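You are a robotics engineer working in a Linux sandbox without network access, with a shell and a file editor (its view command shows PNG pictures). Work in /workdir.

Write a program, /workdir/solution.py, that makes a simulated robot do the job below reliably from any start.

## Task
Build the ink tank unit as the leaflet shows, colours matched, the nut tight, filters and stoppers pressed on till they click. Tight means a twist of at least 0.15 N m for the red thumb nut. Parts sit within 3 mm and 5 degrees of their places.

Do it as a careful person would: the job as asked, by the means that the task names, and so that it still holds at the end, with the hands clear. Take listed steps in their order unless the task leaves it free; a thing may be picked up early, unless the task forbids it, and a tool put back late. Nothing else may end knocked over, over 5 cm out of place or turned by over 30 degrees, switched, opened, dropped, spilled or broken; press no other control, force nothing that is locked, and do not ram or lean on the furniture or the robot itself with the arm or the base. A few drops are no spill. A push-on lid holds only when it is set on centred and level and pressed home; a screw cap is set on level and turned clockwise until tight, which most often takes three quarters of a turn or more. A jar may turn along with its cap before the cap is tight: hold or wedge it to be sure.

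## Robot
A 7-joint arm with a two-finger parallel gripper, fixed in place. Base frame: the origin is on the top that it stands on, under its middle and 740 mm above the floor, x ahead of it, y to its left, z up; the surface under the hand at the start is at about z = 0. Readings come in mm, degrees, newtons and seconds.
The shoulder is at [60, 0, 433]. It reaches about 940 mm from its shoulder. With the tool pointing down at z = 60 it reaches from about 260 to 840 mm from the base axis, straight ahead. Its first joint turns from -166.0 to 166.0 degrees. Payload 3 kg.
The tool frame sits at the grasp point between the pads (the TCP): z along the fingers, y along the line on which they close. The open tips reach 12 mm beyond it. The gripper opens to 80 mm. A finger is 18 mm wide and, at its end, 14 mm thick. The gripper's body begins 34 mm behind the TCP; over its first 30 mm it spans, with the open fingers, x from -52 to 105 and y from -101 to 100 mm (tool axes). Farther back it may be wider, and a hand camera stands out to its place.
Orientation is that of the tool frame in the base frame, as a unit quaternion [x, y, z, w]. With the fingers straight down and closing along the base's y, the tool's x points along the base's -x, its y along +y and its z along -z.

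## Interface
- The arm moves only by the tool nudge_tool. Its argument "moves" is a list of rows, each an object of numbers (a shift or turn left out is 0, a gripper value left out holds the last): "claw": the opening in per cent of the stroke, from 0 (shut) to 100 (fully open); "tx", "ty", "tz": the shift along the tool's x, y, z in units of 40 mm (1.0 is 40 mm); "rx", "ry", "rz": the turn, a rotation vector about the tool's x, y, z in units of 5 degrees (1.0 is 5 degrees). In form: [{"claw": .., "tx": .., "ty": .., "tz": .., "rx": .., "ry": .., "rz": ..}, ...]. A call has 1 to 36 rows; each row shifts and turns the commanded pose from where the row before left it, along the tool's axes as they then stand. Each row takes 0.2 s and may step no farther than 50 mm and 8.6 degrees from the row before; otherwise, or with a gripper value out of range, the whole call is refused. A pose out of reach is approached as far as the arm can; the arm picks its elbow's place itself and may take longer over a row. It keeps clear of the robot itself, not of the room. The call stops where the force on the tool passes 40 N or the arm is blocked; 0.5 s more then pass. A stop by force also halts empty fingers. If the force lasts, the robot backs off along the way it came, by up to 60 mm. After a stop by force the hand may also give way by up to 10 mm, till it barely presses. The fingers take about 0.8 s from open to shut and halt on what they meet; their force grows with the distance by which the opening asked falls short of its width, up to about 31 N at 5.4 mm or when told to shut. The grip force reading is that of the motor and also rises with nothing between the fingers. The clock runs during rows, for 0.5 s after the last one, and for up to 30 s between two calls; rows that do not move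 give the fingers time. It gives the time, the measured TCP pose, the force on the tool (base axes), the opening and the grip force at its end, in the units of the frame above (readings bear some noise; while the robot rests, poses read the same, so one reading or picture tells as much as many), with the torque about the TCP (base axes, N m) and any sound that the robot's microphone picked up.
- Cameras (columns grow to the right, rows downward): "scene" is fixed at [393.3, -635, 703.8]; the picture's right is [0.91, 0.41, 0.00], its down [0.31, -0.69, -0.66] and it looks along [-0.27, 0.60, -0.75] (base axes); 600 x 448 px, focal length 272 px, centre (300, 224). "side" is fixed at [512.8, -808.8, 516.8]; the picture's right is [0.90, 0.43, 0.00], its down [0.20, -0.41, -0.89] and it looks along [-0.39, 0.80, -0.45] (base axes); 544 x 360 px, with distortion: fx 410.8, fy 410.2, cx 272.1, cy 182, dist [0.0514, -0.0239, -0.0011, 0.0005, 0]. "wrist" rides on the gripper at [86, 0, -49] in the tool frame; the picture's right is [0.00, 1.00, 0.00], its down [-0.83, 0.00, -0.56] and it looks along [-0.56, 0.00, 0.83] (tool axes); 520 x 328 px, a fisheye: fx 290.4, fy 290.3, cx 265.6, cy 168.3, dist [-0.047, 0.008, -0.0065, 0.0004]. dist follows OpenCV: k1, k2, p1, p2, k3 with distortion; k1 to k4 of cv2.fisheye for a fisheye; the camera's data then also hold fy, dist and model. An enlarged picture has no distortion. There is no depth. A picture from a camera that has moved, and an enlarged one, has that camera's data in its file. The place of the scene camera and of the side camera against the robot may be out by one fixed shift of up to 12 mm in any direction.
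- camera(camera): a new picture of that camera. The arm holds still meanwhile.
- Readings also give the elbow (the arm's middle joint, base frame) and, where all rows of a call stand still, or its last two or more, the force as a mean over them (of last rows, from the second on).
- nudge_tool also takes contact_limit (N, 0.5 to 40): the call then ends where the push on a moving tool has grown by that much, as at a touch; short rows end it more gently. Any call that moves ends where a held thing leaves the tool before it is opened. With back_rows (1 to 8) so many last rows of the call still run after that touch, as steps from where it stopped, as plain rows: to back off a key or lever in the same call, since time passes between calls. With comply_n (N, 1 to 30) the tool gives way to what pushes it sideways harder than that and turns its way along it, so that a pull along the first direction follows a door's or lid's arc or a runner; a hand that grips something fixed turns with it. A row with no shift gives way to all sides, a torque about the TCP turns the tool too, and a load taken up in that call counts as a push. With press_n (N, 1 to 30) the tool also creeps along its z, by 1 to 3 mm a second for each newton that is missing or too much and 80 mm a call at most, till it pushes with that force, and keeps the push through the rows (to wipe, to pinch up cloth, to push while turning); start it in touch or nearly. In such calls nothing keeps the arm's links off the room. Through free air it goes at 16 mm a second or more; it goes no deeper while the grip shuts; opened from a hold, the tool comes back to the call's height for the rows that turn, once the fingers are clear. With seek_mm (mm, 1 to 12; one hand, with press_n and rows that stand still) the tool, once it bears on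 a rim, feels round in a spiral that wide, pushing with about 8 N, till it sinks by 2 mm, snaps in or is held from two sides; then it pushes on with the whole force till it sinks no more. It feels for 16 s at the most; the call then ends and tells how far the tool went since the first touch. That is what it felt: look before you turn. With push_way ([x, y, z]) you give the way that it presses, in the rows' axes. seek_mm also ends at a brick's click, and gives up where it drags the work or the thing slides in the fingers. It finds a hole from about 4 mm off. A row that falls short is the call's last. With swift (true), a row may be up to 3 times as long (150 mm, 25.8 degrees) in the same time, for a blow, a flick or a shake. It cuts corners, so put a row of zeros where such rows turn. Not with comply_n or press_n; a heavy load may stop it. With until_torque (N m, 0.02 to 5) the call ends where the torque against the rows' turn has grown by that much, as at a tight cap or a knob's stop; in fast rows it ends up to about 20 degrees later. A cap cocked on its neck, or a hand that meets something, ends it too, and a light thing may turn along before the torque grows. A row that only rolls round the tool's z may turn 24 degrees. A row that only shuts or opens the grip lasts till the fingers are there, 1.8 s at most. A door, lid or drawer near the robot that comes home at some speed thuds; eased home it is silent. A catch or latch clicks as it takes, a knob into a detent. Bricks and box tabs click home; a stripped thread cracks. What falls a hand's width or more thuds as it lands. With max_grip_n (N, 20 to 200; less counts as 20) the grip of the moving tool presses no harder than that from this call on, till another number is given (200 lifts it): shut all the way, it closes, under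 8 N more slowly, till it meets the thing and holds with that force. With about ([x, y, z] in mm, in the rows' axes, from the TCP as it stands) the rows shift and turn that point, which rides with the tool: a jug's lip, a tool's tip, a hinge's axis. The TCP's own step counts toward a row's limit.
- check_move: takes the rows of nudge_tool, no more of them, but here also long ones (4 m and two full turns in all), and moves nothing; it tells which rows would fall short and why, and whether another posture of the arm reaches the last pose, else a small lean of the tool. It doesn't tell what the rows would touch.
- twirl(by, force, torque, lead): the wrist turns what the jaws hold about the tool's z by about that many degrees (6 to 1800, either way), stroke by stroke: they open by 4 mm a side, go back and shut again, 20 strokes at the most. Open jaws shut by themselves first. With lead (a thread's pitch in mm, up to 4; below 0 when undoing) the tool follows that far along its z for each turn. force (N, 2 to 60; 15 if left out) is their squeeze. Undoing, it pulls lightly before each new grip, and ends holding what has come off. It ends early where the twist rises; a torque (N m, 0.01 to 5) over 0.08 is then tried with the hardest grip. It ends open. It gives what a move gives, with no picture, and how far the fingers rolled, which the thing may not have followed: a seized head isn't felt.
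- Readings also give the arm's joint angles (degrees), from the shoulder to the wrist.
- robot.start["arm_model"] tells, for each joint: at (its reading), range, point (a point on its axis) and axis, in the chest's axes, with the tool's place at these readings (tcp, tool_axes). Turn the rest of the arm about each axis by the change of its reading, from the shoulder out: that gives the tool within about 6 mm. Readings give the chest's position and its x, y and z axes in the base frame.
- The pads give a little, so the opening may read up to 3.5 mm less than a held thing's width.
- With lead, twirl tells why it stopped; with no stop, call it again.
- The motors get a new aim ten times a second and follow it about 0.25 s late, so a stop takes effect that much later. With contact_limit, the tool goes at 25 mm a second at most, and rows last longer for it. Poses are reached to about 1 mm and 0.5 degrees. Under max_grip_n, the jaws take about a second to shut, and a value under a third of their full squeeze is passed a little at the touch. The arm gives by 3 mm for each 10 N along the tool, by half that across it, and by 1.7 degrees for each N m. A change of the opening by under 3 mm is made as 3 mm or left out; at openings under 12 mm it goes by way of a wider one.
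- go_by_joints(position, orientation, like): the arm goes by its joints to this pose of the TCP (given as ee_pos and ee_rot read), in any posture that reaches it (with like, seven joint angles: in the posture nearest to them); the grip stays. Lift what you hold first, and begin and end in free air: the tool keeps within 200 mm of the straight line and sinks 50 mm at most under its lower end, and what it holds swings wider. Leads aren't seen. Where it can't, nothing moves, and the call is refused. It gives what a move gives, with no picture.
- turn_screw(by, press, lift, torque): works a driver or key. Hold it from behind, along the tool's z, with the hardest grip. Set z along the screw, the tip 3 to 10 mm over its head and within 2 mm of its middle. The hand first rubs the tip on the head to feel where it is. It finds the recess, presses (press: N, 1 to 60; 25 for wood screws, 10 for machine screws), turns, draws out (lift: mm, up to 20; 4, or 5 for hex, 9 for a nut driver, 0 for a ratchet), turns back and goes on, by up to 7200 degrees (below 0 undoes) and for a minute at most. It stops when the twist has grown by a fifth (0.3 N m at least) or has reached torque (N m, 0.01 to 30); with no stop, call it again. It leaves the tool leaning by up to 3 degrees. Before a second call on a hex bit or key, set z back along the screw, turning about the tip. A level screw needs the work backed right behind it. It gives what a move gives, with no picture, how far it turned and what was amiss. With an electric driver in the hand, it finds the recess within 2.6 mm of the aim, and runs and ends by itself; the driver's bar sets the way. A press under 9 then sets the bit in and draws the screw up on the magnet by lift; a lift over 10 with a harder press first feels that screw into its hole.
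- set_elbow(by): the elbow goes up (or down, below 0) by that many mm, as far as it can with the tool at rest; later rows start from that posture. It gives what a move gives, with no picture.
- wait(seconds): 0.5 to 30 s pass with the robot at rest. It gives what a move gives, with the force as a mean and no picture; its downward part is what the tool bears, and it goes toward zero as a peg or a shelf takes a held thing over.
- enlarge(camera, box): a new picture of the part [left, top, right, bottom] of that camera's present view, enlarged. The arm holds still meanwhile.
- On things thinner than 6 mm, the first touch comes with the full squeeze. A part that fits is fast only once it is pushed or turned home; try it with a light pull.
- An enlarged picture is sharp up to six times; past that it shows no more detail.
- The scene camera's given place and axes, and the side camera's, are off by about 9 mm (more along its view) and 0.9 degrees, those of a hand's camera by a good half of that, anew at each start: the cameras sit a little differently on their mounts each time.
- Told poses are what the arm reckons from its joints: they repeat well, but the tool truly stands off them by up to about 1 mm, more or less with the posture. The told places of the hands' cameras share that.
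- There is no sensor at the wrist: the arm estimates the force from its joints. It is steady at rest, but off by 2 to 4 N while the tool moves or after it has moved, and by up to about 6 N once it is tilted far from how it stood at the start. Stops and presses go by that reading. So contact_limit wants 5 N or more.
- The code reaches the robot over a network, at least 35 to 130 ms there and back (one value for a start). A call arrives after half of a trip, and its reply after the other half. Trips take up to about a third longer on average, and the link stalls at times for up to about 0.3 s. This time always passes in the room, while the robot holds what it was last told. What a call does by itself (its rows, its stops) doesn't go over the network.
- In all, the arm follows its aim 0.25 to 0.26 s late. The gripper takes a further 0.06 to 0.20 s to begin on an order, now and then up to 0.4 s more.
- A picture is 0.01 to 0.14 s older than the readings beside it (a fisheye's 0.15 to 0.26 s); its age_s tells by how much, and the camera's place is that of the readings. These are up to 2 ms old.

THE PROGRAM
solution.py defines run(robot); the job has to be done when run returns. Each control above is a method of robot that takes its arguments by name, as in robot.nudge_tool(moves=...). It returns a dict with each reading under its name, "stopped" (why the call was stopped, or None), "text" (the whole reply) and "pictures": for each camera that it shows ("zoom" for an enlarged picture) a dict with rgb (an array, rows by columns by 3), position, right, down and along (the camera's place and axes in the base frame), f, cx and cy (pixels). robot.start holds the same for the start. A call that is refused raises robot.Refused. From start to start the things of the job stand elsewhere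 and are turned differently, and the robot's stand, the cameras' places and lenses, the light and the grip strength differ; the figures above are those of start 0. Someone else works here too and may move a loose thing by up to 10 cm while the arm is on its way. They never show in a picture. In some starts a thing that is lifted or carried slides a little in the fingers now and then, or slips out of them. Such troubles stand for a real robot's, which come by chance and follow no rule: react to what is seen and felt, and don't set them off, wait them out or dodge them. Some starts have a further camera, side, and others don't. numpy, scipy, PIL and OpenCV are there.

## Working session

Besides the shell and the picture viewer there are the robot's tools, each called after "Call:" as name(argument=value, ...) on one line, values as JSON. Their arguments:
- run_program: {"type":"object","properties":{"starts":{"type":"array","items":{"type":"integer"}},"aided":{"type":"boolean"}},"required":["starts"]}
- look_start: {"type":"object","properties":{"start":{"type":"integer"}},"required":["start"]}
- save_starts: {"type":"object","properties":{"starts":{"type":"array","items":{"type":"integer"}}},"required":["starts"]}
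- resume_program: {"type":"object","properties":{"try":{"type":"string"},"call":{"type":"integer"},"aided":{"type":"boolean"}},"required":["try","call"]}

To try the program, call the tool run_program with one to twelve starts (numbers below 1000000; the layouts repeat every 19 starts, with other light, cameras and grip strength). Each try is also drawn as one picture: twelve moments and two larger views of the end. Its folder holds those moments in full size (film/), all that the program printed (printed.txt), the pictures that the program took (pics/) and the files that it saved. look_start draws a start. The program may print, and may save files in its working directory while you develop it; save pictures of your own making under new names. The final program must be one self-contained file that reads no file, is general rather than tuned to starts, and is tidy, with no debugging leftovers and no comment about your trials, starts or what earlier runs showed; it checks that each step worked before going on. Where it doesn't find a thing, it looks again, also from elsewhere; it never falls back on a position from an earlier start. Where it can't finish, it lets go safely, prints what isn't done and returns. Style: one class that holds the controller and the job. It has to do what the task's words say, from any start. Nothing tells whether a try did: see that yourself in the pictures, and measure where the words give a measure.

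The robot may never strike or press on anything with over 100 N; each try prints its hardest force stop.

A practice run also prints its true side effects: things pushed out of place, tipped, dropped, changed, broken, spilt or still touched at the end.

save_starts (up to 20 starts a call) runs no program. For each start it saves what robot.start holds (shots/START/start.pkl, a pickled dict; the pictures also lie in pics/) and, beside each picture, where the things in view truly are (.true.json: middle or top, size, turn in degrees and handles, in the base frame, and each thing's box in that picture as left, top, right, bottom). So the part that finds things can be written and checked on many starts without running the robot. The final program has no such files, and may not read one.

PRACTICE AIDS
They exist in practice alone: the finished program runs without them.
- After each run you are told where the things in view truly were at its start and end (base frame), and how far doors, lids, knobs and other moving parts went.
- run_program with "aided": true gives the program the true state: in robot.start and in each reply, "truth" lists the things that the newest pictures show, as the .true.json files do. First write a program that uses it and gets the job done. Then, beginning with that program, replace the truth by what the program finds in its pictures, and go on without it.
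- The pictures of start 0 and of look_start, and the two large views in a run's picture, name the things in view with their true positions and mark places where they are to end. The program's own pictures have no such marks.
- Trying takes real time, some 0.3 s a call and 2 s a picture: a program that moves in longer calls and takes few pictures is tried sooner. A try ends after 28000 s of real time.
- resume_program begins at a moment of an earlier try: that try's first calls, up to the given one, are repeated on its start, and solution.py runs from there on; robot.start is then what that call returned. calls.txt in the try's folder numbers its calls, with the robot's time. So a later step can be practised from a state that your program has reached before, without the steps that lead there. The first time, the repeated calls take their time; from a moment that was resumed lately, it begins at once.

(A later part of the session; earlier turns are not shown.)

```bash
cd /workdir && cat src/c_motion* src/d_look*
```

```text
class InkUnitBuilder:
    """The controller (kinematics, planning, moves, sight) and the job."""

    def __init__(self, robot):
        self.robot = robot
        names = [("holder", "holder", "magenta"), ("leaflet", "leaflet", None),
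                 ("fittings tray", "rack", "wood"), ("tank tray", "tray", "wood")]
        names += [(f"{colour} tank", "tank", colour) for colour in COLOURS] + [("thumb nut", "nut", "red")]
        names += [(f"{colour} {kind}", kind, colour) for kind in ("filter", "stopper") for colour in COLOURS]
        self.things = {name: SimpleNamespace(name=name, kind=kind, colour=colour, pose=None, home=None, grip=None,
                                             width=None, doubt=5.0, tries=0, failed=[], begun=False, seated=False)
                       for name, kind, colour in names + [("clamp bar", "bar", None)]}
        self.holder, self.leaflet = self.things["holder"], self.things["leaflet"]
        self.trays = [thing for thing in self.things.values() if thing.colour == "wood"]
        self.held, self.clicked, self.known_ground, self.refused = None, False, None, []
        self.note(robot.start)
        self.lens = robot.start["pictures"]["wrist"]
        self.camera = np.linalg.inv(self.tool) @ eye_of(self.lens)
        self.mount = np.zeros(6)
        model = robot.start["arm_model"]
        chest = np.array(robot.start["chest position"], float)
        self.zero, self.limits = np.array(model["at"]), np.array(model["range"])
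        self.pivots, self.axes = np.array(model["point"]) + chest, unit(model["axis"])
        self.zero_tool = pose(np.array(model["tcp"]) + chest)
        self.zero_tool[:3, :3] = Rotation.from_matrix(np.array(model["tool_axes"]).T).as_matrix()

    def note(self, reply):
        """Keeps the readings of a reply. A hard knock or a loss ends whatever was being done."""
        self.tool = pose(reply["ee_pos"])
        self.tool[:3, :3] = Rotation.from_quat(reply["ee_rot"]).as_matrix()
        self.joints = np.array(reply["joint angles"], float)
        self.gap = reply["finger_gap"]
        self.clicked |= "snap" in str(reply.get("heard"))
        if "passed its limit" in str(reply.get("stopped")):
            self.holder.doubt = 5.0
        if any(words in str(reply.get("stopped")) for words in ("passed its limit", "left the tool")):
            raise RuntimeError(reply["stopped"].split(";")[0])
        return reply

    # ------------------------------------------------------------------ kinematics

    def forward(self, joints):
        """Tool poses, joint pivots and joint axes for rows of joint angles."""
        moved = np.tile(np.eye(4), (len(joints), 1, 1))
        pivots, axes = [], []
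        for angles, pivot, axis in zip((joints - self.zero).T, self.pivots, self.axes):
            pivots.append(moved[:, :3, :3] @ pivot + moved[:, :3, 3])
            axes.append(moved[:, :3, :3] @ axis)
            step = np.tile(np.eye(4), (len(joints), 1, 1))
            step[:, :3, :3] = turns(axis, angles)
            step[:, :3, 3] = pivot - step[:, :3, :3] @ pivot
            moved = moved @ step
        return moved @ self.zero_tool, np.stack(pivots, 1), np.stack(axes, 1)

    def follow(self, goals, seeds):
        """Joint angles near the seeds for tool poses, and which of the poses they reach."""
        goals = np.array(goals)
        joints = np.array(np.broadcast_to(seeds, (len(goals), 7)), float)
        for _ in range(25):
            tools, pivots, axes = self.forward(joints)
            miss = np.hstack([(goals[:, :3, 3] - tools[:, :3, 3]) / 250,
                              np.radians(turn_of(goals @ np.linalg.inv(tools)))])
            if np.abs(miss).max() < 1e-4:
                break
            jacobian = np.concatenate([np.cross(axes, tools[:, None, :3, 3] - pivots) / 250, axes], 2)
            normal = jacobian.transpose(0, 2, 1) @ jacobian + 2e-4 * np.eye(6)
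            step = np.degrees(jacobian @ np.linalg.solve(normal, miss[..., None]))[..., 0]
            joints += step / np.maximum(1, np.abs(step).max(axis=1, keepdims=True) / 15)
            joints = np.clip(joints, self.limits[:, 0] + 1, self.limits[:, 1] - 1)
        return joints, np.linalg.norm(miss, axis=1) < 0.003

    def solutions(self, goals):
        """For each tool pose a row of postures that reach it, spread over the last joint's range, with costs."""
        shoulder, elbow, wrist, flange = self.pivots[[1, 3, 5, 6]]
        axes, moved = self.axes, (np.array(goals) @ np.linalg.inv(self.zero_tool))[:, None]
        roll = np.arange(self.limits[6, 0] + 8, self.limits[6, 1] - 7, 6.0) - self.zero[6]
        turn = moved[..., :3, :3] @ turns(axes[6], -roll)
        reach = turned(moved[..., :3, :3], flange) + moved[..., :3, 3] + turned(turn, wrist - flange) - shoulder
        fore, upper = wrist - elbow, shoulder - elbow
        cosine = (fore @ fore + upper @ upper - np.sum(reach * reach, -1)) / (2 * np.linalg.norm(fore) * np.linalg.norm(upper))
        folded = angle_about(axes[3], fore, upper)
        bend = folded - np.sign(folded) * np.degrees(np.arccos(np.where(np.abs(cosine) < 0.99, cosine, np.nan)))
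        found = []
        for wrist_branch in (1, -1):
            twist, tilt = two_angles(axes[4], axes[5], -turned(np.swapaxes(turn, -1, -2), reach),
                                     turned(turns(axes[3], -bend), upper) - fore, wrist_branch)
            rest = turn @ turns(axes[5], -tilt) @ turns(axes[4], -twist) @ turns(axes[3], -bend)
            for shoulder_branch in (1, -1):
                pan, lean = two_angles(axes[0], axes[1], axes[2], turned(rest, axes[2]), shoulder_branch)
                swivel = angle_about(axes[2], axes[1], turned(turns(axes[1], -lean) @ turns(axes[0], -pan) @ rest, axes[1]))
                found.append(np.stack([pan, lean, swivel, bend, twist, tilt, roll + 0 * pan], -1))
        middle = self.limits.mean(axis=1)
        joints = (np.concatenate(found, 1) + self.zero - middle + 180) % 360 - 180 + middle
        room, aside = self.room(joints), np.abs(joints[..., 1] * np.sin(np.radians(joints[..., 2])))
        costs = (np.sum(12 / np.maximum(room, 1), -1) + (joints[..., 2] / 45) ** 2 + (joints[..., 4] / 90) ** 2 + (aside / 25) ** 2
                 + np.maximum(-joints[..., 1] - 20, 0) / 5 + np.maximum(np.abs(joints[..., 4]) - 90, 0) / 10)
        allowed = (room.min(axis=-1) > 3.5) & (np.abs(joints[..., 2]) < 85) & (joints[..., 1] > -35) & (aside < 45)
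        return joints, np.where(allowed, costs, np.inf)

    def room(self, joints):
        """How far joints are from their limits."""
        return np.minimum(joints - self.limits[:, 0], self.limits[:, 1] - joints)

    def postures(self, tools, boxes, starts=None):
        """The best posture at each tool pose, or at its start, from which the arm can come to it, and its cost."""
        low, costs = self.solutions(tools)
        high, high_costs = (low, costs) if starts is None else self.solutions(starts)
        costs = np.maximum(costs, high_costs) + np.nan_to_num(np.abs(high - low).max(axis=-1), nan=np.inf) ** 2 / 900
        for joints in self.refused:
            costs += 10 * (np.abs(high - joints)[..., :6].max(axis=-1) < 12)
        row, some = np.nonzero(costs < np.minimum(costs.min(axis=1, keepdims=True) + 2.5, 1e3))
        gaps = np.minimum(self.arm_clearance(low[row, some], boxes), self.arm_clearance(high[row, some], boxes))
        total = np.full(costs.shape, np.inf)
        total[row, some] = np.where(gaps > 0, costs[row, some] + 10 / np.maximum(gaps, 1), np.inf)
        return high[np.arange(len(high)), total.argmin(axis=1)], total.min(axis=1)

    # ------------------------------------------------------------------ clearance

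    @staticmethod
    def solids(kind, frame, pad=0.0):
        """The boxes that a thing of this kind fills; with the leaflet go the wall behind it and the cupboard above."""
        if kind in TURNED:
            return [b for radius, foot, top, _, _ in TURNED[kind] for b in drum(radius, foot, top, frame, pad)]
        if kind == "bar":
            return [box(-np.array(BAR_HALF), BAR_HALF, frame, pad)]
        if kind == "tank":
            (x, y), top = TANK_HALF, TANK_HEIGHT + PORT_HEIGHT
            return [box((-x, -y, 0), (x, y, TANK_HEIGHT), frame, pad),
                    box((-3, PORT_Y["filter"] - 3, TANK_HEIGHT), (3, PORT_Y["filter"] + 3, top), frame, pad),
                    *drum(7.5, TANK_HEIGHT, top, frame @ pose((0, PORT_Y["stopper"], 0)), pad)]
        if kind in ("tray", "rack"):
            blocks, cylinders = woodwork(kind)
            return [box(*block, frame, pad) for block in blocks] + [
                b for x, y, radius, top in cylinders for b in drum(radius, 0, top, frame @ pose((x, y, 0)), pad)]
        if kind == "holder":
            return [box((-115, -45, 0), (115, 45, BAY_FLOOR), frame, pad),
                    box((-101, -28.5, 0), (101, 28.5, BAY_RIM), frame, pad),
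                    box((-5, -5, 0), (5, 5, POST_TOP), frame, pad), box((-3, -3, 0), (3, 3, STUD_TOP), frame, pad)]
        slope = np.degrees(np.arctan2(LEAFLET_TOP, LEAFLET_RUN))
        half, length = LEAFLET_WIDTH / 2, np.hypot(LEAFLET_RUN, LEAFLET_TOP)
        return [box((-half, 0, -110), (half, length, 0), frame @ pose(turn=(slope, 0, 0)), pad + 6),
                box((-2000, LEAFLET_DEPTH - 20, -100), (2000, 1000, 2000), frame),
                box((-2000, LEAFLET_DEPTH - 400, CUPBOARD), (2000, 1000, 2000), frame)]

    def obstacles(self, *ignored):
        """The boxes of the robot's stand and of all things but the ignored and the held one."""
        column = pose(self.pivots[0] * (1, 1, 0))
        boxes = [box((-211, -141, 63), (146, 216, 101)), box((-100, -95, 100), (100, 95, 125)),
                 box((-220, 120, 100), (-120, 220, 1500)), *drum(125, 0, 62, pose()),
                 *drum(80, 100, 180, column, sides=20), *drum(94, 180, 490, column)]
        for thing in self.things.values():
            if thing.pose is not None and thing is not self.held and all(thing is not i for i in ignored):
                boxes += self.solids(thing.kind, thing.pose, thing.doubt)
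        return boxes

    def floors(self):
        """The boxes of the table and of the trays' floors."""
        return [box((-3000, -3000, -500), (3000, 3000, 0))] + [
            box((*np.negative(TRAY_HALF), -9), (*TRAY_HALF, TRAY_FLOOR - TABLE), tray.pose)
            for tray in self.trays if tray.pose is not None]

    def floor_at(self, point):
        return TRAY_FLOOR if any(tray.pose is not None and on_tray(tray.pose, point) for tray in self.trays) else TABLE

    @staticmethod
    def hand_boxes(opening, closed=None):
        """The hand's boxes, with a margin on all but the fingers, which may sweep to `closed`."""
        inner, outer = (opening if closed is None else closed) / 2, opening / 2
        boxes = [box((-19, -101, -60), (19, 101, -34), pad=2), box((-26, -101, -80), (26, 101, -48), pad=2),
                 box((-32, -104, -140), (32, 104, -66), pad=3), box((-52, -18, -76), (-20, 18, -42), pad=2),
                 box((-17, -16, -26), (17, 16, 1), pose((86, 0, -49), (0, -34, 0)), 4),
                 box((20, -8, -100), (90, 8, -66), pad=3), box((-48, -48, -262), (48, 48, -100), pad=6)]
        for side in (1, -1):
            boxes += [box((-8.7, side * inner, -6), (8.7, side * (outer + 14.2), FINGER_TIP)),
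                      box((-9.5, side * (inner + 6), -14), (9.5, side * (outer + 19), -6)),
                      box((-10.5, side * (inner + 6), -34), (10.5, side * (outer + 26), -14))]
        return boxes

    def clearance(self, tools, boxes, opening, closed=None, load=(), most=25.0):
        """Least gap between the boxes and the hand with its load, for each tool pose."""
        parts = self.hand_boxes(opening, closed) + list(load)
        frames = np.reshape(tools, (-1, 1, 4, 4)) @ np.array([part[0] for part in parts])
        return box_gaps(frames, np.array([part[1] for part in parts]), boxes, most)

    def arm_clearance(self, joints, boxes):
        """Least gap between the boxes and the forearm, which bulges to one side at the wrist, for each posture."""
        _, pivots, axes = self.forward(joints)
        frames = np.tile(np.eye(4), (len(joints), 1, 1, 1))
        frames[:, 0, :3, :3] = np.stack([np.cross(axes[:, 5], axes[:, 4]), axes[:, 5], axes[:, 4]], 2)
        frames[:, 0, :3, 3] = pivots[:, 5] + 38 * axes[:, 5] - 75 * axes[:, 4]
        return box_gaps(frames, np.array([(52.0, 94.0, 126.0)]), boxes + self.floors(), 25.0)

    def load(self):
        """The held thing's boxes in the tool's frame."""
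        return self.solids(self.held.kind, self.held.grip, 1.0) if self.held else []

    # ------------------------------------------------------------------ moves

    def rows(self, goal, step=30.0, turn=6.0, start=None):
        """Rows that lead straight to the goal."""
        change = np.linalg.inv(self.tool if start is None else start) @ goal
        shift, twist = change[:3, 3], turn_of(change)
        count = int(np.ceil(max(np.linalg.norm(shift) / step, np.linalg.norm(twist) / turn, 1e-6)))
        rows = []
        for done in range(count):
            local = pose(turn=twist * done / count)[:3, :3].T @ shift
            values = np.concatenate([local / 40, twist / 5]) / count
            rows.append(dict(zip(("tx", "ty", "tz", "rx", "ry", "rz"), values.tolist())))
        return rows

    def nudge(self, rows, **options):
        for first in range(0, len(rows), 36):
            reply = self.note(self.robot.nudge_tool(moves=rows[first:first + 36], **options))
            if reply["stopped"]:
                break
        return reply

    def line(self, goal, step=30.0):
        """Goes straight to the goal. A second move makes up for what the arm had given under a push."""
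        for _ in range(2):
            if self.nudge(self.rows(goal, step))["stopped"]:
                break
            if np.linalg.norm(self.tool[:3, 3] - goal[:3, 3]) < 4:
                return
        raise RuntimeError("the arm was held up")

    def rest(self):
        self.note(self.robot.wait(seconds=0.5))

    def set_opening(self, opening):
        self.nudge([{"claw": float(np.clip(opening / 0.8, 0, 100))}])
        if self.held is None and self.gap > opening + 5:
            self.nudge([{"claw": min((self.gap + SLACK) / 0.8, 100)}])
            raise RuntimeError("something is between the fingers")

    def go(self, joints):
        if not self.travel(joints):
            self.refused.append(joints)
            raise RuntimeError("I find no clear way for the arm")

    def path_gaps(self, stations, boxes):
        """Gaps along straight joint moves through the stations."""
        path = []
        for first, second in zip(stations, stations[1:]):
            ends = self.forward(np.array([first, second]))[0][:, :3, 3]
            count = 3 + int(np.abs(second - first).max() / 6 + np.linalg.norm(ends[1] - ends[0]) / 20)
            path.append(np.linspace(first, second, count))
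        path = np.vstack(path)
        return np.minimum(self.clearance(self.forward(path)[0], boxes, self.gap, load=self.load()),
                          self.arm_clearance(path, boxes))

    def route(self, joints):
        """Stations of a clear way by the joints from here to there, or None."""
        boxes = self.obstacles() + self.floors()
        ends = np.array([self.joints, joints])
        tools = self.forward(ends)[0]
        ways = [[]]
        for out, height in product((0, 90), (150, 200, 260, 330, 400)):
            lifts = [pose((*out * unit(tool[:2, 3] - self.pivots[0, :2]), max(0.0, height - tool[2, 3]))) @ tool for tool in tools]
            above, reached = self.follow(lifts, ends)
            for side in np.flatnonzero(~reached):
                lifts[side][:2, 3] = self.pivots[0, :2] + 450 * unit(lifts[side][:2, 3] - self.pivots[0, :2])
                above[side] = self.follow([lifts[side]], ends[side])[0][0]
            between = np.array([0, -10, 0, 145, 0, 45, 0]) + above * (1, 0, 0, 0, 0, 0, 1)
            between[:, 0] += above[:, 2]
            ways += [[above[0]], [above[1]], list(above), [above[0], between.mean(axis=0), above[1]],
                     [above[0], *between, above[1]]]
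        best, best_gap = None, 0.0
        for way in ways:
            stations = [ends[0], *way, ends[1]]
            gaps = self.path_gaps(stations, boxes)
            count = np.arange(len(gaps))
            wanted = np.minimum(np.minimum(gaps[0] - 1 + 2 * count, gaps[-1] - 1 + 2 * count[::-1]), 25)
            if np.all(gaps >= wanted):
                return stations
            least = np.min(gaps - np.minimum(wanted, min(gaps[0], gaps[-1], 9) - 1.5))
            if least > best_gap:
                best, best_gap = stations, least
        return best

    def hop(self, joints, halvings=3):
        """One straight move by the joints, made in halves if it is refused. Tells whether it got there."""
        goal = self.forward(joints[None])[0][0]
        try:
            reply = self.note(self.robot.go_by_joints(
                position=goal[:3, 3].tolist(), like=joints.tolist(),
                orientation=Rotation.from_matrix(goal[:3, :3]).as_quat().tolist()))
        except self.robot.Refused:
            return halvings > 0 and all(self.hop(end, halvings - 1) for end in ((self.joints + joints) / 2, joints))
        if reply["stopped"]:
            raise RuntimeError("the arm was held up")
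        return True

    def travel(self, joints):
        """Goes by the joints to a posture, round all known things. Tells whether it got there."""
        stations = self.route(joints)
        if stations is None:
            return False
        for first, second in zip(stations, stations[1:]):
            hops = int(np.ceil(np.max((np.abs(second - first) - 0.5) / (50, 50, 50, 50, 50, 50, 100 if self.held else 400))))
            if not all(self.hop(end) for end in np.linspace(first, second, hops + 1)[1:]):
                return False
        return True

    # ------------------------------------------------------------------ pictures

    def look(self, target, span):
        """An enlarged picture from the hand's camera that covers `span` round the target."""
        self.rest()
        lens, local = self.lens, carry(np.linalg.inv(self.tool @ self.camera), target)
        angle = np.arctan2(np.linalg.norm(local[:2]), local[2])
        radius = lens["f"] * angle * (1 + np.dot(lens["dist"], angle ** np.arange(2, 9, 2)))
        size = np.array(lens["rgb"].shape[1::-1])
        half = np.clip(lens["f"] * np.arctan2(span / 2, np.linalg.norm(local)), size[0] / 12, size[1] / 2)
        middle = np.clip((lens["cx"], lens["cy"]) + radius * unit(local[:2]), half, size - half)
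        window = [int(round(value)) for value in (*(middle - half), *(middle + half))]
        picture = self.robot.enlarge(camera="wrist", box=window)["pictures"]["zoom"]
        hand = [(self.tool @ frame, half + 1) for frame, half in self.hand_boxes(self.gap)[-6:] + self.load()]
        logs = np.log(cv2.GaussianBlur(picture["rgb"].astype(np.float32), (0, 0), 0.8) + 12)
        return self.settle_eye(SimpleNamespace(logs=logs, blurred={}, told=eye_of(picture), tool=self.tool, hand=hand,
                                               f=picture["f"], centre=np.array((picture["cx"], picture["cy"])) - 0.5))

    def face(self, target, distance, slants, unlike=(), ignored=(), towards=None):
        """Takes the camera to a clear view of the target, at one of the slants from the vertical.

        Each slant comes with how far above the picture's middle the target is to lie; a held part hides the middle.
        It shuns the lines of sight of the views `unlike` and favours the heading `towards`. Tells whether it got there.
        """
        tools, eyes = [], []
        for yaw, (slant, aside) in product(range(0, 360, 20), slants):
            aside = 20 if self.held else aside
            tool = hand_pose((0, 0, 0), yaw, CAMERA_SLANT - slant - aside)
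            eye = tool @ self.camera @ pose(turn=(aside, 0, 0))
            tools.append(pose(target - carry(eye, (0, 0, distance))) @ tool)
            eyes.append(target - distance * eye[:3, 2])
        tools, boxes = np.array(tools), self.obstacles()
        sights = unit(target - np.array(eyes))
        joints, costs = self.postures(tools, boxes)
        costs += np.abs(joints - self.joints) @ (2, 1, 1, 1, 1, 1, 0.5) / 100
        costs[self.clearance(tools, boxes + self.floors(), self.gap, load=self.load()) < 15] = np.inf
        around, screens = target + 10 * np.array([(0, 0, 0), (1, 0, 0), (-1, 0, 0), (0, 1, 0), (0, -1, 0)]), self.obstacles(*ignored)
        costs += [20 * hidden(eye, around, screens).mean() for eye in eyes]
        for view in unlike:
            apart = np.degrees(np.arccos(np.clip(sights @ unit(target - view.told[:3, 3]), -1, 1)))
            costs += np.maximum(45 - apart, 0) / 3
        if towards is not None:
            costs += 6 * (1 - unit(sights[:, :2]) @ unit(towards[:2]))
        if any(costs[index] < np.inf and self.travel(joints[index]) for index in np.argsort(costs)[:6]):
            return True
        flatter = [(slant + 10, aside) for slant, aside in slants if slant < 50]
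        return bool(flatter) and self.face(target, distance + 15, flatter, unlike, ignored, towards)
```

```bash
cd /workdir && cat src/e_sight* src/f_find*
```

```text
    # ------------------------------------------------------------------ sight

    def settle_eye(self, view):
        """Places a view's camera by what is known of its mount."""
        origin = view.tool @ pose(self.camera[:3, 3])
        view.eye = origin @ pose(self.mount[:3], self.mount[3:]) @ np.linalg.inv(origin) @ view.told
        return view

    @staticmethod
    def middle(thing, frame=None):
        return carry(thing.pose if frame is None else frame, (0, 0, MIDDLE[thing.kind]))

    def riders(self, thing):
        """The parts that move with a thing: for the holder, all that sit in the unit."""
        return [part for part in self.things.values() if thing is self.holder and part.begun and part is not self.held]

    def place(self, thing, frame, doubt=None):
        """Notes where a thing is, and how far out that may be."""
        for part in self.riders(thing):
            part.pose = frame @ np.linalg.inv(thing.pose) @ part.pose
        thing.pose, thing.doubt = frame, thing.doubt if doubt is None else doubt

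    def members(self, thing, frame, screens):
        """A thing at a pose and the parts that sit fast on it, each with its offset and the boxes that may hide it."""
        group = [(thing, np.eye(4))] + [(part, np.linalg.inv(thing.pose) @ part.pose) for part in self.riders(thing)]
        blocks = {part.name: self.solids(part.kind, frame @ offset, min(part.doubt, 2)) for part, offset in group if len(group) > 1}
        return [(part, offset, screens + [block for name in blocks if name != part.name for block in blocks[name]])
                for part, offset in group if part is thing or part.seated]

    def contour(self, view, thing, frame, spacing):
        """A thing's whole outline, with that of the parts on it."""
        if self.riders(thing):
            return self.seen_outline(view, self.members(thing, frame, []), frame, spacing)
        return outline(view, thing, frame, spacing)

    @staticmethod
    def seen_outline(view, members, frame, spacing, shift=(0, 0)):
        """The part of some joined things' outline that lies in the picture and behind nothing."""
        found = []
        for thing, offset, screens in members:
            contour = outline(view, thing, frame @ offset, spacing)
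            contour.pixels = contour.pixels + shift
            seen = in_picture(view, contour.pixels)
            seen[seen] = ~hidden(view.eye[:3, 3], contour.places[seen], screens + view.hand)
            found.append({key: value[seen] for key, value in vars(contour).items()})
        return SimpleNamespace(**{key: np.concatenate([part[key] for part in found]) for key in found[0]})

    def fit(self, thing, guess, views, search, spread=None, axes=None, slop=0.5, mount=None):
        """Fits a thing's outline to the edges in the views, starting up to `search` off.

        `spread` tells how far it may shift and turn from the guess along `axes`, and `slop` how far each picture
        may be off. With `mount`, a mean and an information matrix, the camera's mount is fitted as well.
        Gives the pose, the share of the outline that was found, the evidence for it and the new `mount`.
        """
        middle, grain = self.middle(thing, guess), GRAIN[thing.kind]
        members = self.members(thing, guess, self.obstacles(thing, *self.riders(thing)))
        axes = pose(middle) if axes is None else axes
        tilt = 20 if thing.kind in TURNED else 0.1 if thing.kind in ("holder", "leaflet") else 1
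        spread = (20, 20, 0.5 if thing is self.holder else 4, tilt, tilt, 20) if spread is None else spread
        shown, scales, shifts = [], [], []
        for view in views:
            scale = view.f / np.linalg.norm(middle - view.eye[:3, 3])
            contour = self.seen_outline(view, members, guess, min(8 / scale, 1.2 * grain))
            if len(contour.tones) >= 12:
                steps = np.arange(-(2 * search // grain), 2 * search // grain + 1) * grain / 2
                grid = np.array(list(product(steps, steps)))
                agreement = contrasts(view, contour, grid * scale, max(1.2, grain / 2 * scale))
                shown.append(view)
                scales.append(scale)
                shifts.append(grid[np.argmax(agreement - 0.03 * np.linalg.norm(grid, axis=1) / max(search, 1))])
        state = np.concatenate([np.zeros(6), self.mount, np.ravel(shifts)])
        mean, prior = np.zeros(len(state)), np.diag(np.concatenate([spread, np.ones(6), np.full(2 * len(shown), slop)]) ** -2.0)
        mean[6:12], prior[6:12, 6:12] = (self.mount, 1e12 * np.eye(6)) if mount is None else mount
        frame = guess
        for reach in grain * np.array((1.2, 1.0, 0.8, 0.6, 0.45, 0.3, 0.2, 0.2)):
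            normal, pull, hits = prior.copy(), prior @ (mean - state), np.zeros(0)
            for index, (view, scale) in enumerate(zip(shown, scales)):
                own = slice(12 + 2 * index, 14 + 2 * index)
                contour = self.seen_outline(view, members, frame, min(6 / scale, 1.2 * grain), state[own] * scale)
                if not len(contour.tones):
                    continue
                misses, strengths = edges(view, contour, max(2.0, reach * scale))
                rays = contour.places - view.eye[:3, 3]
                depths = (rays @ view.eye[:3, 2])[:, None]
                sideways = contour.normals @ view.eye[:3, :2].T
                slopes = view.f / depths * (sideways - np.sum(sideways * rays, 1, keepdims=True) / depths * view.eye[:3, 2])
                rows = np.zeros((len(rays), len(state)))
                rows[:, 0:3] = slopes @ axes[:3, :3]
                rows[:, 3:6] = np.radians(np.cross(contour.places - carry(axes, state[:3]), slopes) @ axes[:3, :3])
                rows[:, 6:9] = -slopes @ view.tool[:3, :3]
                rows[:, 9:12] = -np.radians(np.cross(rays, slopes) @ view.tool[:3, :3])
                rows[:, own] = contour.normals * scale
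                weights = strengths / (1 + (misses / max(0.6, reach * scale / 3)) ** 2) / (1 + (0.3 * scale) ** 2)
                normal += rows.T @ (rows * weights[:, None])
                pull += rows.T @ (misses * weights)
                hits = np.append(hits, strengths * np.exp(-0.5 * (misses / max(0.8, 0.12 * grain * scale)) ** 2))
            state += np.linalg.solve(normal, pull)
            frame = axes @ pose(state[:3], state[3:6]) @ np.linalg.inv(axes) @ guess
            if mount is not None:
                self.mount = state[6:12].copy()
                shown = [self.settle_eye(view) for view in shown]
        if thing.kind in TURNED:
            frame = pose(self.middle(thing, frame) - middle) @ swung(guess, guess[:3, 2], frame[:3, 2], middle)
        share = hits.sum() / (len(hits) + 4) - 0.02 * np.sum((state[12:] / slop) ** 2) / max(2 * len(shown), 1)
        return SimpleNamespace(pose=frame, share=share, evidence=(share - 0.4) * np.sqrt(len(hits)), views=len(shown),
                               mount=(state[6:12], np.linalg.inv(np.linalg.inv(normal)[6:12, 6:12])))

    @staticmethod
    def attitudes(kind, fallen, floor):
        """The poses in which a thing may rest on a floor, with its middle over the origin."""
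        lying, step = (0, 90, 0), YAW_STEP.get(kind, 20)
        if kind == "nut":
            rests = [((0, 0, 0), 7.5, 1)] + [(lying, 12, 180)] * fallen
        elif kind in TURNED:
            rests = [(lying, 8, 360), ((0, 0, 0), MIDDLE[kind], 1), ((0, 180, 0), TURNED[kind][-1][2] - MIDDLE[kind], 1)]
        elif kind == "tank":
            sides = [((0, way, 0), TANK_HALF[0], 360) for way in (90, -90)] + [((way, 0, 0), TANK_HALF[1], 360) for way in (90, -90)]
            rests = [((0, 0, 0), MIDDLE[kind], 360)] + sides * fallen
        elif kind == "bar":
            rests = [((0, 0, 0), WOOD_TOP - 1, 180)] + [((0, 0, 0), BAR_HALF[2], 180)] * fallen
        else:
            rests = [((0, 0, 0), MIDDLE[kind] - floor, 360)]
        return [pose((0, 0, height + floor), (0, 0, yaw)) @ pose(turn=turn) @ pose((0, 0, -MIDDLE[kind]))
                for turn, height, span in rests for yaw in range(0, span, step)]

    def guesses(self, thing, view, near, radius, fallen):
        """Poses on the floor within a radius of a place at which the thing's outline agrees with the view, each with how well."""
        grain, screens, found = GRAIN[thing.kind], self.obstacles(thing, *self.riders(thing)) + view.hand, []
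        eye, size = view.eye[:3, 3], np.array(view.logs.shape[1::-1])
        attitudes = self.attitudes(thing.kind, fallen, max(near[2], TRAY_FLOOR / 2))
        anchor, shifted = np.array((0, 0, MIDDLE[thing.kind])), thing is self.holder and thing.pose is not None
        if shifted:
            attitudes, radius = [turn for turn in attitudes if turn[:3, 0] @ thing.pose[:3, 0] > 0.7], min(radius, 130)
        elif thing.kind in ANCHOR:
            anchor = np.array(ANCHOR[thing.kind])
        height = carry(attitudes[0], anchor)[2]
        scale = view.f / np.linalg.norm(on_plane(view, view.centre, height) - eye)
        pixels = np.array(list(product(*(np.arange(2, end - 2, max(1.5, grain * scale)) for end in size))))
        logs = view.logs[pixels[:, 1].astype(int), pixels[:, 0].astype(int)]
        likely = toned(logs, thing.colour) > 0.15 if thing.colour in HUES else np.abs(chroma(logs)) < 0.3
        if shifted or thing.kind == "tank" and radius < 50:
            likely[:] = True
        if thing.colour not in HUES and thing.kind != "leaflet" and radius >= 50:
            span, sift, least = {"tank": (50, cv2.MORPH_GRADIENT, 0.3),
                                 "bar": (24, cv2.MORPH_TOPHAT, 0.2)}.get(thing.kind, (30, cv2.MORPH_BLACKHAT, 0.1))
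            relief = cv2.morphologyEx(toned(view.logs, "white"), sift, np.ones((int(scale * span) | 1,) * 2, np.uint8))
            likely &= relief[pixels[:, 1].astype(int), pixels[:, 0].astype(int)] > least
        spots = on_plane(view, pixels, height)
        likely &= np.linalg.norm(spots[:, :2] - near[:2], axis=1) < radius
        likely[likely] = ~hidden(eye, spots[likely], screens)
        pixels, spots = pixels[likely], spots[likely]
        cells = np.round((spots[:, :2] - near[:2]) / (60 * grain ** 0.3)) @ (1, 1000)
        for cell in set(cells):
            some, best = cells == cell, []
            for attitude in attitudes:
                placed = carry(attitude, anchor)
                frame = pose(on_plane(view, pixels[some].mean(axis=0), placed[2]) - placed) @ attitude
                contour = self.contour(view, thing, frame, 2 * grain)
                agreement = contrasts(view, contour, pixels[some] - pixels[some].mean(axis=0), max(1.2, 0.8 * grain * scale))
                top = np.argmax(agreement)
                best.append((agreement[top], pose(on_plane(view, pixels[some][top], placed[2]) - placed) @ attitude))
            found += sorted(best, key=lambda guess: -guess[0])[:12]
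        return found

    def polished(self, thing, view, guess):
        """A guess, turned and shifted a little on its floor to where it agrees best with the view."""
        middle, grain = self.middle(thing, guess), GRAIN[thing.kind]
        pixel, depth = project(view, middle)
        step = grain / 2 * view.f / depth
        shifts = step * np.array(list(product(range(-6, 7), repeat=2)))
        frames = [pose(middle, (0, 0, yaw)) @ pose(-middle) @ guess for yaw in np.linspace(-1, 1, 5) * YAW_STEP.get(thing.kind, 20)]
        agreement = np.array([contrasts(view, self.contour(view, thing, frame, grain), shifts, max(1.2, step)) for frame in frames])
        turn, shift = np.unravel_index(agreement.argmax(), agreement.shape)
        return pose(on_plane(view, pixel + shifts[shift], middle[2]) - middle) @ frames[turn]

    def possible(self, thing, frames):
        """Which poses of a thing are on its seat, or keep out of the stand and of the things whose places are sure."""
        if thing.kind not in ENTRY:
            return [True] * len(frames)
        unsure = [other for other in self.things.values() if other.doubt > (1 if other.colour == "black" else 4)]
        middle, half = self.solids(thing.kind, np.eye(4))[-1 if thing.kind == "stopper" else 0]
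        boxes = self.obstacles(thing, *unsure, *self.trays * (thing.kind == "tank"))
        gaps = box_gaps(np.reshape(frames, (-1, 1, 4, 4)) @ middle, half[None], boxes, 1.0)
        return [gap > -8 or thing.tries > 0 and self.over_seat(thing, frame) is not None for gap, frame in zip(gaps, frames)]

    def sightings(self, thing, views, near, radius, fallen=False, tries=9, slop=1.0):
        """Fits of a thing that is sought in the views within a radius of a place on a floor, the best first.

        A thing that may have fallen may also lie on its side or lean on something.
        """
        guesses = [(*guess, view) for view in views for guess in self.guesses(thing, view, near, radius, fallen)]
        guesses.sort(key=lambda guess: -guess[0])
        tried, fits, size = [], [], 8 * GRAIN[thing.kind]
        for _, guess, view in compress(guesses, self.possible(thing, [guess[1] for guess in guesses])):
            beside = [other for other in tried if np.linalg.norm(self.middle(thing, guess) - self.middle(thing, other)) < size]
            alike = [np.linalg.norm(turn_of(np.linalg.inv(guess) @ other)) < 35 for other in beside]
            if len(tried) < tries and not any(alike) and (len(beside) < 3 or radius < 50):
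                tried.append(guess)
                fits.append(self.fit(thing, self.polished(thing, view, guess), views, 5 + 2 * slop, slop=slop))
        if self.riders(thing):
            fits.append(self.fit(thing, thing.pose, views, 8, slop=slop))
        if fits and thing.kind == "tank":
            for step in (90, 180):
                fits += [self.fit(thing, frame, views, 5, slop=slop) for frame in spun(best_of(fits).pose, step)]
        if fallen and thing.kind in ("tank", "bar") and len(views) > 1:
            spread = (15, 15, 15, 1 if thing.kind == "bar" else 10, 10, 10)
            for fit in sorted(fits, key=lambda fit: -fit.evidence)[:4]:
                for _ in range(2):
                    fit = self.fit(thing, fit.pose, views, 5, spread, fit.pose @ pose((0, 0, MIDDLE[thing.kind])), slop)
                fit.evidence -= 1.0
                fits.append(fit)
        fits = compress(fits, self.possible(thing, [fit.pose for fit in fits]))
        return sorted((fit for fit in fits if fit.views), key=lambda fit: -fit.evidence)

    def find_trays(self, views):
        """Finds the trays by laying the plan of their rim over a chart of all thin wooden things in the views."""
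        corner, chart, plans = self.holder.pose[:2, 3] - 720, np.zeros((480, 480), np.float32), []
        spots = np.dstack([*np.meshgrid(*(corner[:, None] + 3 * np.arange(480))), np.full(chart.shape, WOOD_TOP)])
        for view in views:
            wood = cv2.morphologyEx(toned(view.logs, "wood"), cv2.MORPH_TOPHAT, np.ones((15, 15), np.uint8))
            wood = cv2.dilate(wood.clip(max=0.06), np.ones((3, 3), np.uint8))
            chart = np.maximum(chart, cv2.remap(wood, project(view, spots)[0].astype(np.float32), None, cv2.INTER_LINEAR))
        rim = (np.array(TRAY_HALF) - TRAY_RIM / 2) * ((1, 1), (1, -1), (-1, -1), (-1, 1))
        for yaw in range(180):
            loop = (rim @ pose(turn=(0, 0, yaw))[:2, :2].T / 3 + 72).round().astype(np.int32)
            plans.append(cv2.matchTemplate(chart, cv2.polylines(np.zeros((145, 145), np.float32), [loop], True, 1), cv2.TM_CCORR))
        scores, places = np.array(plans), []
        for tray in self.trays:
            yaw, row, column = np.unravel_index(scores.argmax(), scores.shape)
            places.append(spun(pose((*spots[row + 72, column + 72, :2], 0), (0, 0, yaw)), 180))
            scores[:, max(row - 70, 0):row + 70, max(column - 70, 0):column + 70] = 0
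            tray.pose = None
        pairs = [[best_of(self.fit(tray, frame, views, 3, (5, 5, 0.1, 0.02, 0.02, 2), slop=1.0) for frame in frames)
                  for tray, frames in zip(self.trays, order)] for order in (places, places[::-1])]
        for tray, fit in zip(self.trays, max(pairs, key=lambda pair: pair[0].evidence + pair[1].evidence)):
            if fit.share < SEEN - 0.1:
                raise RuntimeError(f"I don't find the {tray.name}")
            self.place(tray, raised(fit.pose, -fit.pose[2, 3]), 1.0)
            if tray.home is None or np.linalg.norm((tray.pose - tray.home)[:3, 3]) > TRAY_PLAY + 10:
                tray.home = tray.pose

    # ------------------------------------------------------------------ finding things

    def go_high(self, azimuth):
        """Takes the hand high over the table, close to the robot. Tells whether it got there."""
        joints, costs = self.postures((pose(turn=(0, 0, azimuth)) @ hand_pose((380, 0, 390), 0, 14))[None], self.obstacles())
        return costs[0] < np.inf and self.travel(joints[0])

    def mount_by_fingers(self):
        """What a picture of the fingers tells of the camera's mount."""
        self.set_opening(SIGHT_GAP)
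        view = self.look(carry(self.tool, (0, 0, PAD_Z)), 100)
        self.set_opening(80)
        view.hand, fits = [], []
        unknown = np.zeros(6), np.diag(np.repeat((6, 0.6), 3) ** -2.0)
        for depth in range(-16, 17, 4):
            self.mount = np.append(depth * unit(self.camera[:3, 3]), np.zeros(3))
            fits.append(self.fit(SimpleNamespace(kind="fingers", colour=None), view.tool, [self.settle_eye(view)], 14,
                                 spread=(0.2, 0.1, 0.3, 0.1, 0.1, 0.1), axes=view.tool, slop=0.1, mount=unknown))
        best = max(fits, key=lambda fit: fit.share)
        mount = best.mount if best.share > SEEN else unknown
        self.mount = mount[0]
        return mount

    def get_bearings(self):
        """Finds the holder and the leaflet, and learns from close looks at the holder how the camera is mounted."""
        holder, first, views, mount = self.holder, heading(self.tool[:3, 3]), [], None
        for azimuth in [first] + sorted(range(-140, 141, 35), key=lambda angle: abs(angle) + 0.5 * abs(angle - first)):
            if not self.go_high(azimuth):
                continue
            mount = mount or self.mount_by_fingers()
            views.append(self.look(carry(self.tool @ self.camera, (0, 0, 500)), 2000))
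            if holder.pose is None:
                self.take_best(holder, self.sightings(holder, views[-1:], np.zeros(3), 1000, tries=3))
            if holder.pose is not None and len(views) > 2:
                self.take_best(self.leaflet, self.sightings(self.leaflet, views, holder.pose[:3, 3], 350, tries=4))
            if self.leaflet.pose is not None:
                break
        else:
            raise RuntimeError("I don't find the holder and the leaflet")
        views = []
        for distance, slant in ((330, 20), (300, 34), (300, 34), (260, 44), (240, 24)):
            if self.face(self.middle(holder), distance, [(slant, 0)], views, [holder], holder.pose[:3, 1]):
                views.append(self.look(self.middle(holder), 270))
                level = raised(holder.pose, TABLE - holder.pose[2, 3])
                fit = self.fit(holder, level, views, 8, slop=0.5, mount=mount)
                if fit.share > SEEN:
                    self.place(holder, fit.pose, 0.5)
                else:
                    self.mount = mount[0]
                    views = [self.settle_eye(view) for view in views[:-1]]

    def take_best(self, thing, fits):
        """Notes the best of the fits as the thing's rough place, if it is good enough."""
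        if fits and fits[0].share > SEEN:
            self.place(thing, fits[0].pose, 4.0)

    def sweep(self, spots, towards=None):
        """Pictures from above of wide patches of the table."""
        return [self.look(spot, 430) for spot in spots if self.face(spot, 430, [(20, 0), (5, 0)], towards=towards)]

    def sweep_table(self, towards=None):
        patches = ((-400, -170), (-400, 90), (-130, 130), (-130, -170), (130, -170), (130, 130), (400, 90), (400, -170))
        return self.sweep(carry(self.holder.pose, [(x, y, 10) for x, y in patches]), towards)

    def survey(self):
        """Finds roughly where all the parts lie, and what ground they lie on."""
        views, doubtful = self.sweep_table(), []
        self.find_trays(views)
        for thing in self.things.values():
            if thing.pose is None:
                fits = self.sightings(thing, views, self.holder.pose[:3, 3], 750, tries=45 if thing.colour == "black" else 12)
                if fits and fits[0].share > SEEN + 0.12 and fits[0].evidence > 3:
                    self.place(thing, fits[0].pose, 4.0)
                else:
                    doubtful.append((thing, fits))
        for thing, fits in doubtful:
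            if not self.follow_up(thing, fits, []):
                self.search(thing, self.holder.pose[:3, 3])
        places = [self.middle(thing) for thing in self.things.values()]
        places += list(corners(self.floors()[1:]))
        places += list(carry(self.leaflet.pose, [(side * LEAFLET_WIDTH / 2, 0, 0) for side in (-1, 1)]))
        self.known_ground, self.holder.home = cv2.convexHull(np.array(places, np.float32)[:, :2].copy()), self.holder.pose

    def rested(self, thing, frame):
        """A fitted pose, set down on the floor that it nearly touches; a turned part's y axis is made level."""
        middle, least = self.middle(thing, frame), {"bar": 0.025, "tank": 0.05}.get(thing.kind, 0.1)
        if thing.kind in TURNED and abs(frame[2, 2]) < 0.98:
            slope = np.degrees(np.arccos(np.clip(frame[2, 2], -1, 1)))
            frame = pose(middle, (0, 0, heading(frame[:3, 2]))) @ pose(turn=(0, slope, 0)) @ pose((0, 0, -MIDDLE[thing.kind]))
        frame = swung(frame, frame[:3, :3] @ np.where(np.abs(frame[2, :3]) > least, frame[2, :3], 0), (0, 0, 1), middle)
        lowest = corners(self.solids(thing.kind, frame))[:, 2].min()
        return raised(frame, self.floor_at(middle) - lowest) if lowest < self.floor_at(middle) + 3 else frame

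    def settled(self, thing, frame, views, search=3):
        """Fits a thing anew as it rests, free only to shift and turn on the floor."""
        return self.fit(thing, self.rested(thing, frame), views, search, spread=(5, 5, 0.02, 0.02, 0.02, 10))

    def examine(self, thing):
        """Looks closely, from two sides, for a thing where it is thought to be. Tells whether it is there."""
        (distance, span), near, views = CLOSE_UP[thing.kind], self.middle(thing), []
        lowest = corners(self.solids(thing.kind, thing.pose))[:, 2].min()
        ground = np.append(near[:2], lowest if lowest > WOOD_TOP + 5 else 0)
        for _ in range(3):
            if not self.face(near, distance, [(34, 0), (14, 20), (20, 0)], views, [thing, *self.riders(thing)]):
                break
            views.append(self.look(near, span))
            if len(views) > 1:
                fits = self.sightings(thing, views, ground, 60 if thing is self.holder else 25, fallen=True, slop=0.6)
                if fits and fits[0].share > SEEN + 0.2 * (thing.kind == "bar") and fits[0].views > 1:
                    self.place(thing, self.settled(thing, fits[0].pose, views).pose, 0.5)
                    self.watch_trays(views)
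                    return True
                if not fits or fits[0].share < SEEN - 0.15:
                    break
        thing.doubt = 5.0
        return False

    def follow_up(self, thing, fits, empty):
        """Examines the best of the fits, but for the places that proved empty. Tells whether it found the thing."""
        count, before = len(empty), thing.pose
        for fit in fits:
            spot = self.middle(thing, fit.pose)
            if fit.share > SEEN - 0.12 and len(empty) < count + 3 and all(np.linalg.norm(spot - other) > 20 for other in empty):
                self.place(thing, fit.pose, 5.0)
                if self.examine(thing):
                    return True
                empty.append(spot)
        self.place(thing, before)
        return False

    def search(self, thing, near):
        """Finds a thing round about a place, else anywhere on the table or on the unit."""
        ground = np.append(near[:2], 0)
        tops = [np.append(self.holder.pose[:2, 3], top) for top in (BAY_RIM, BAY_FLOOR + TANK_HEIGHT + 3) if thing is not self.holder]
        for rounds in (((False, 0), (False, 120), (True, 240)), ((True, 0), (True, 120))):
            empty = []
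            for wide, towards in rounds:
                towards = pose(turn=(0, 0, towards))[:3, 0]
                views = self.sweep_table(towards) if wide else self.sweep([ground], towards)
                fits = self.sightings(thing, views, ground, 1000, fallen=True, tries=45 if thing.colour == "black" else 15)
                fits += [fit for top in tops for fit in self.sightings(thing, views, top, 120, fallen=True, tries=4)]
                if self.follow_up(thing, sorted(fits, key=lambda fit: -fit.evidence), empty):
                    return
        raise RuntimeError(f"I don't find the {thing.name}")

    def locate(self, thing):
        """Finds a thing exactly: where it was last seen, or else wherever it has got to."""
        if not self.examine(thing):
            self.search(thing, self.middle(thing))

    def watch_trays(self, views):
        """Renews where the trays stand from close views, and finds them anew if one has gone from its place."""
        for tray in self.trays:
            fit = self.fit(tray, tray.pose, views, 3, (2, 2, 0.1, 0.02, 0.02, 0.4))
            if fit.evidence > 0.5:
                self.place(tray, raised(fit.pose, -fit.pose[2, 3]))
            elif fit.evidence < -2.5:
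                self.find_trays(self.sweep_table())
                return

    def watch_tanks(self, near):
        """Follows up any loose tank near a place that no longer stands where it stood."""
        loose = [thing for thing in self.things.values() if thing.kind == "tank" and not thing.seated
                 and thing.pose is not None and 1 < np.linalg.norm(self.middle(thing) - near) < 280]
        view = self.look(near, 2000) if loose else None
        for thing in loose:
            fit = self.fit(thing, thing.pose, [view], 5, slop=1.0)
            if fit.views and fit.evidence < -0.5:
                self.locate(thing)
```

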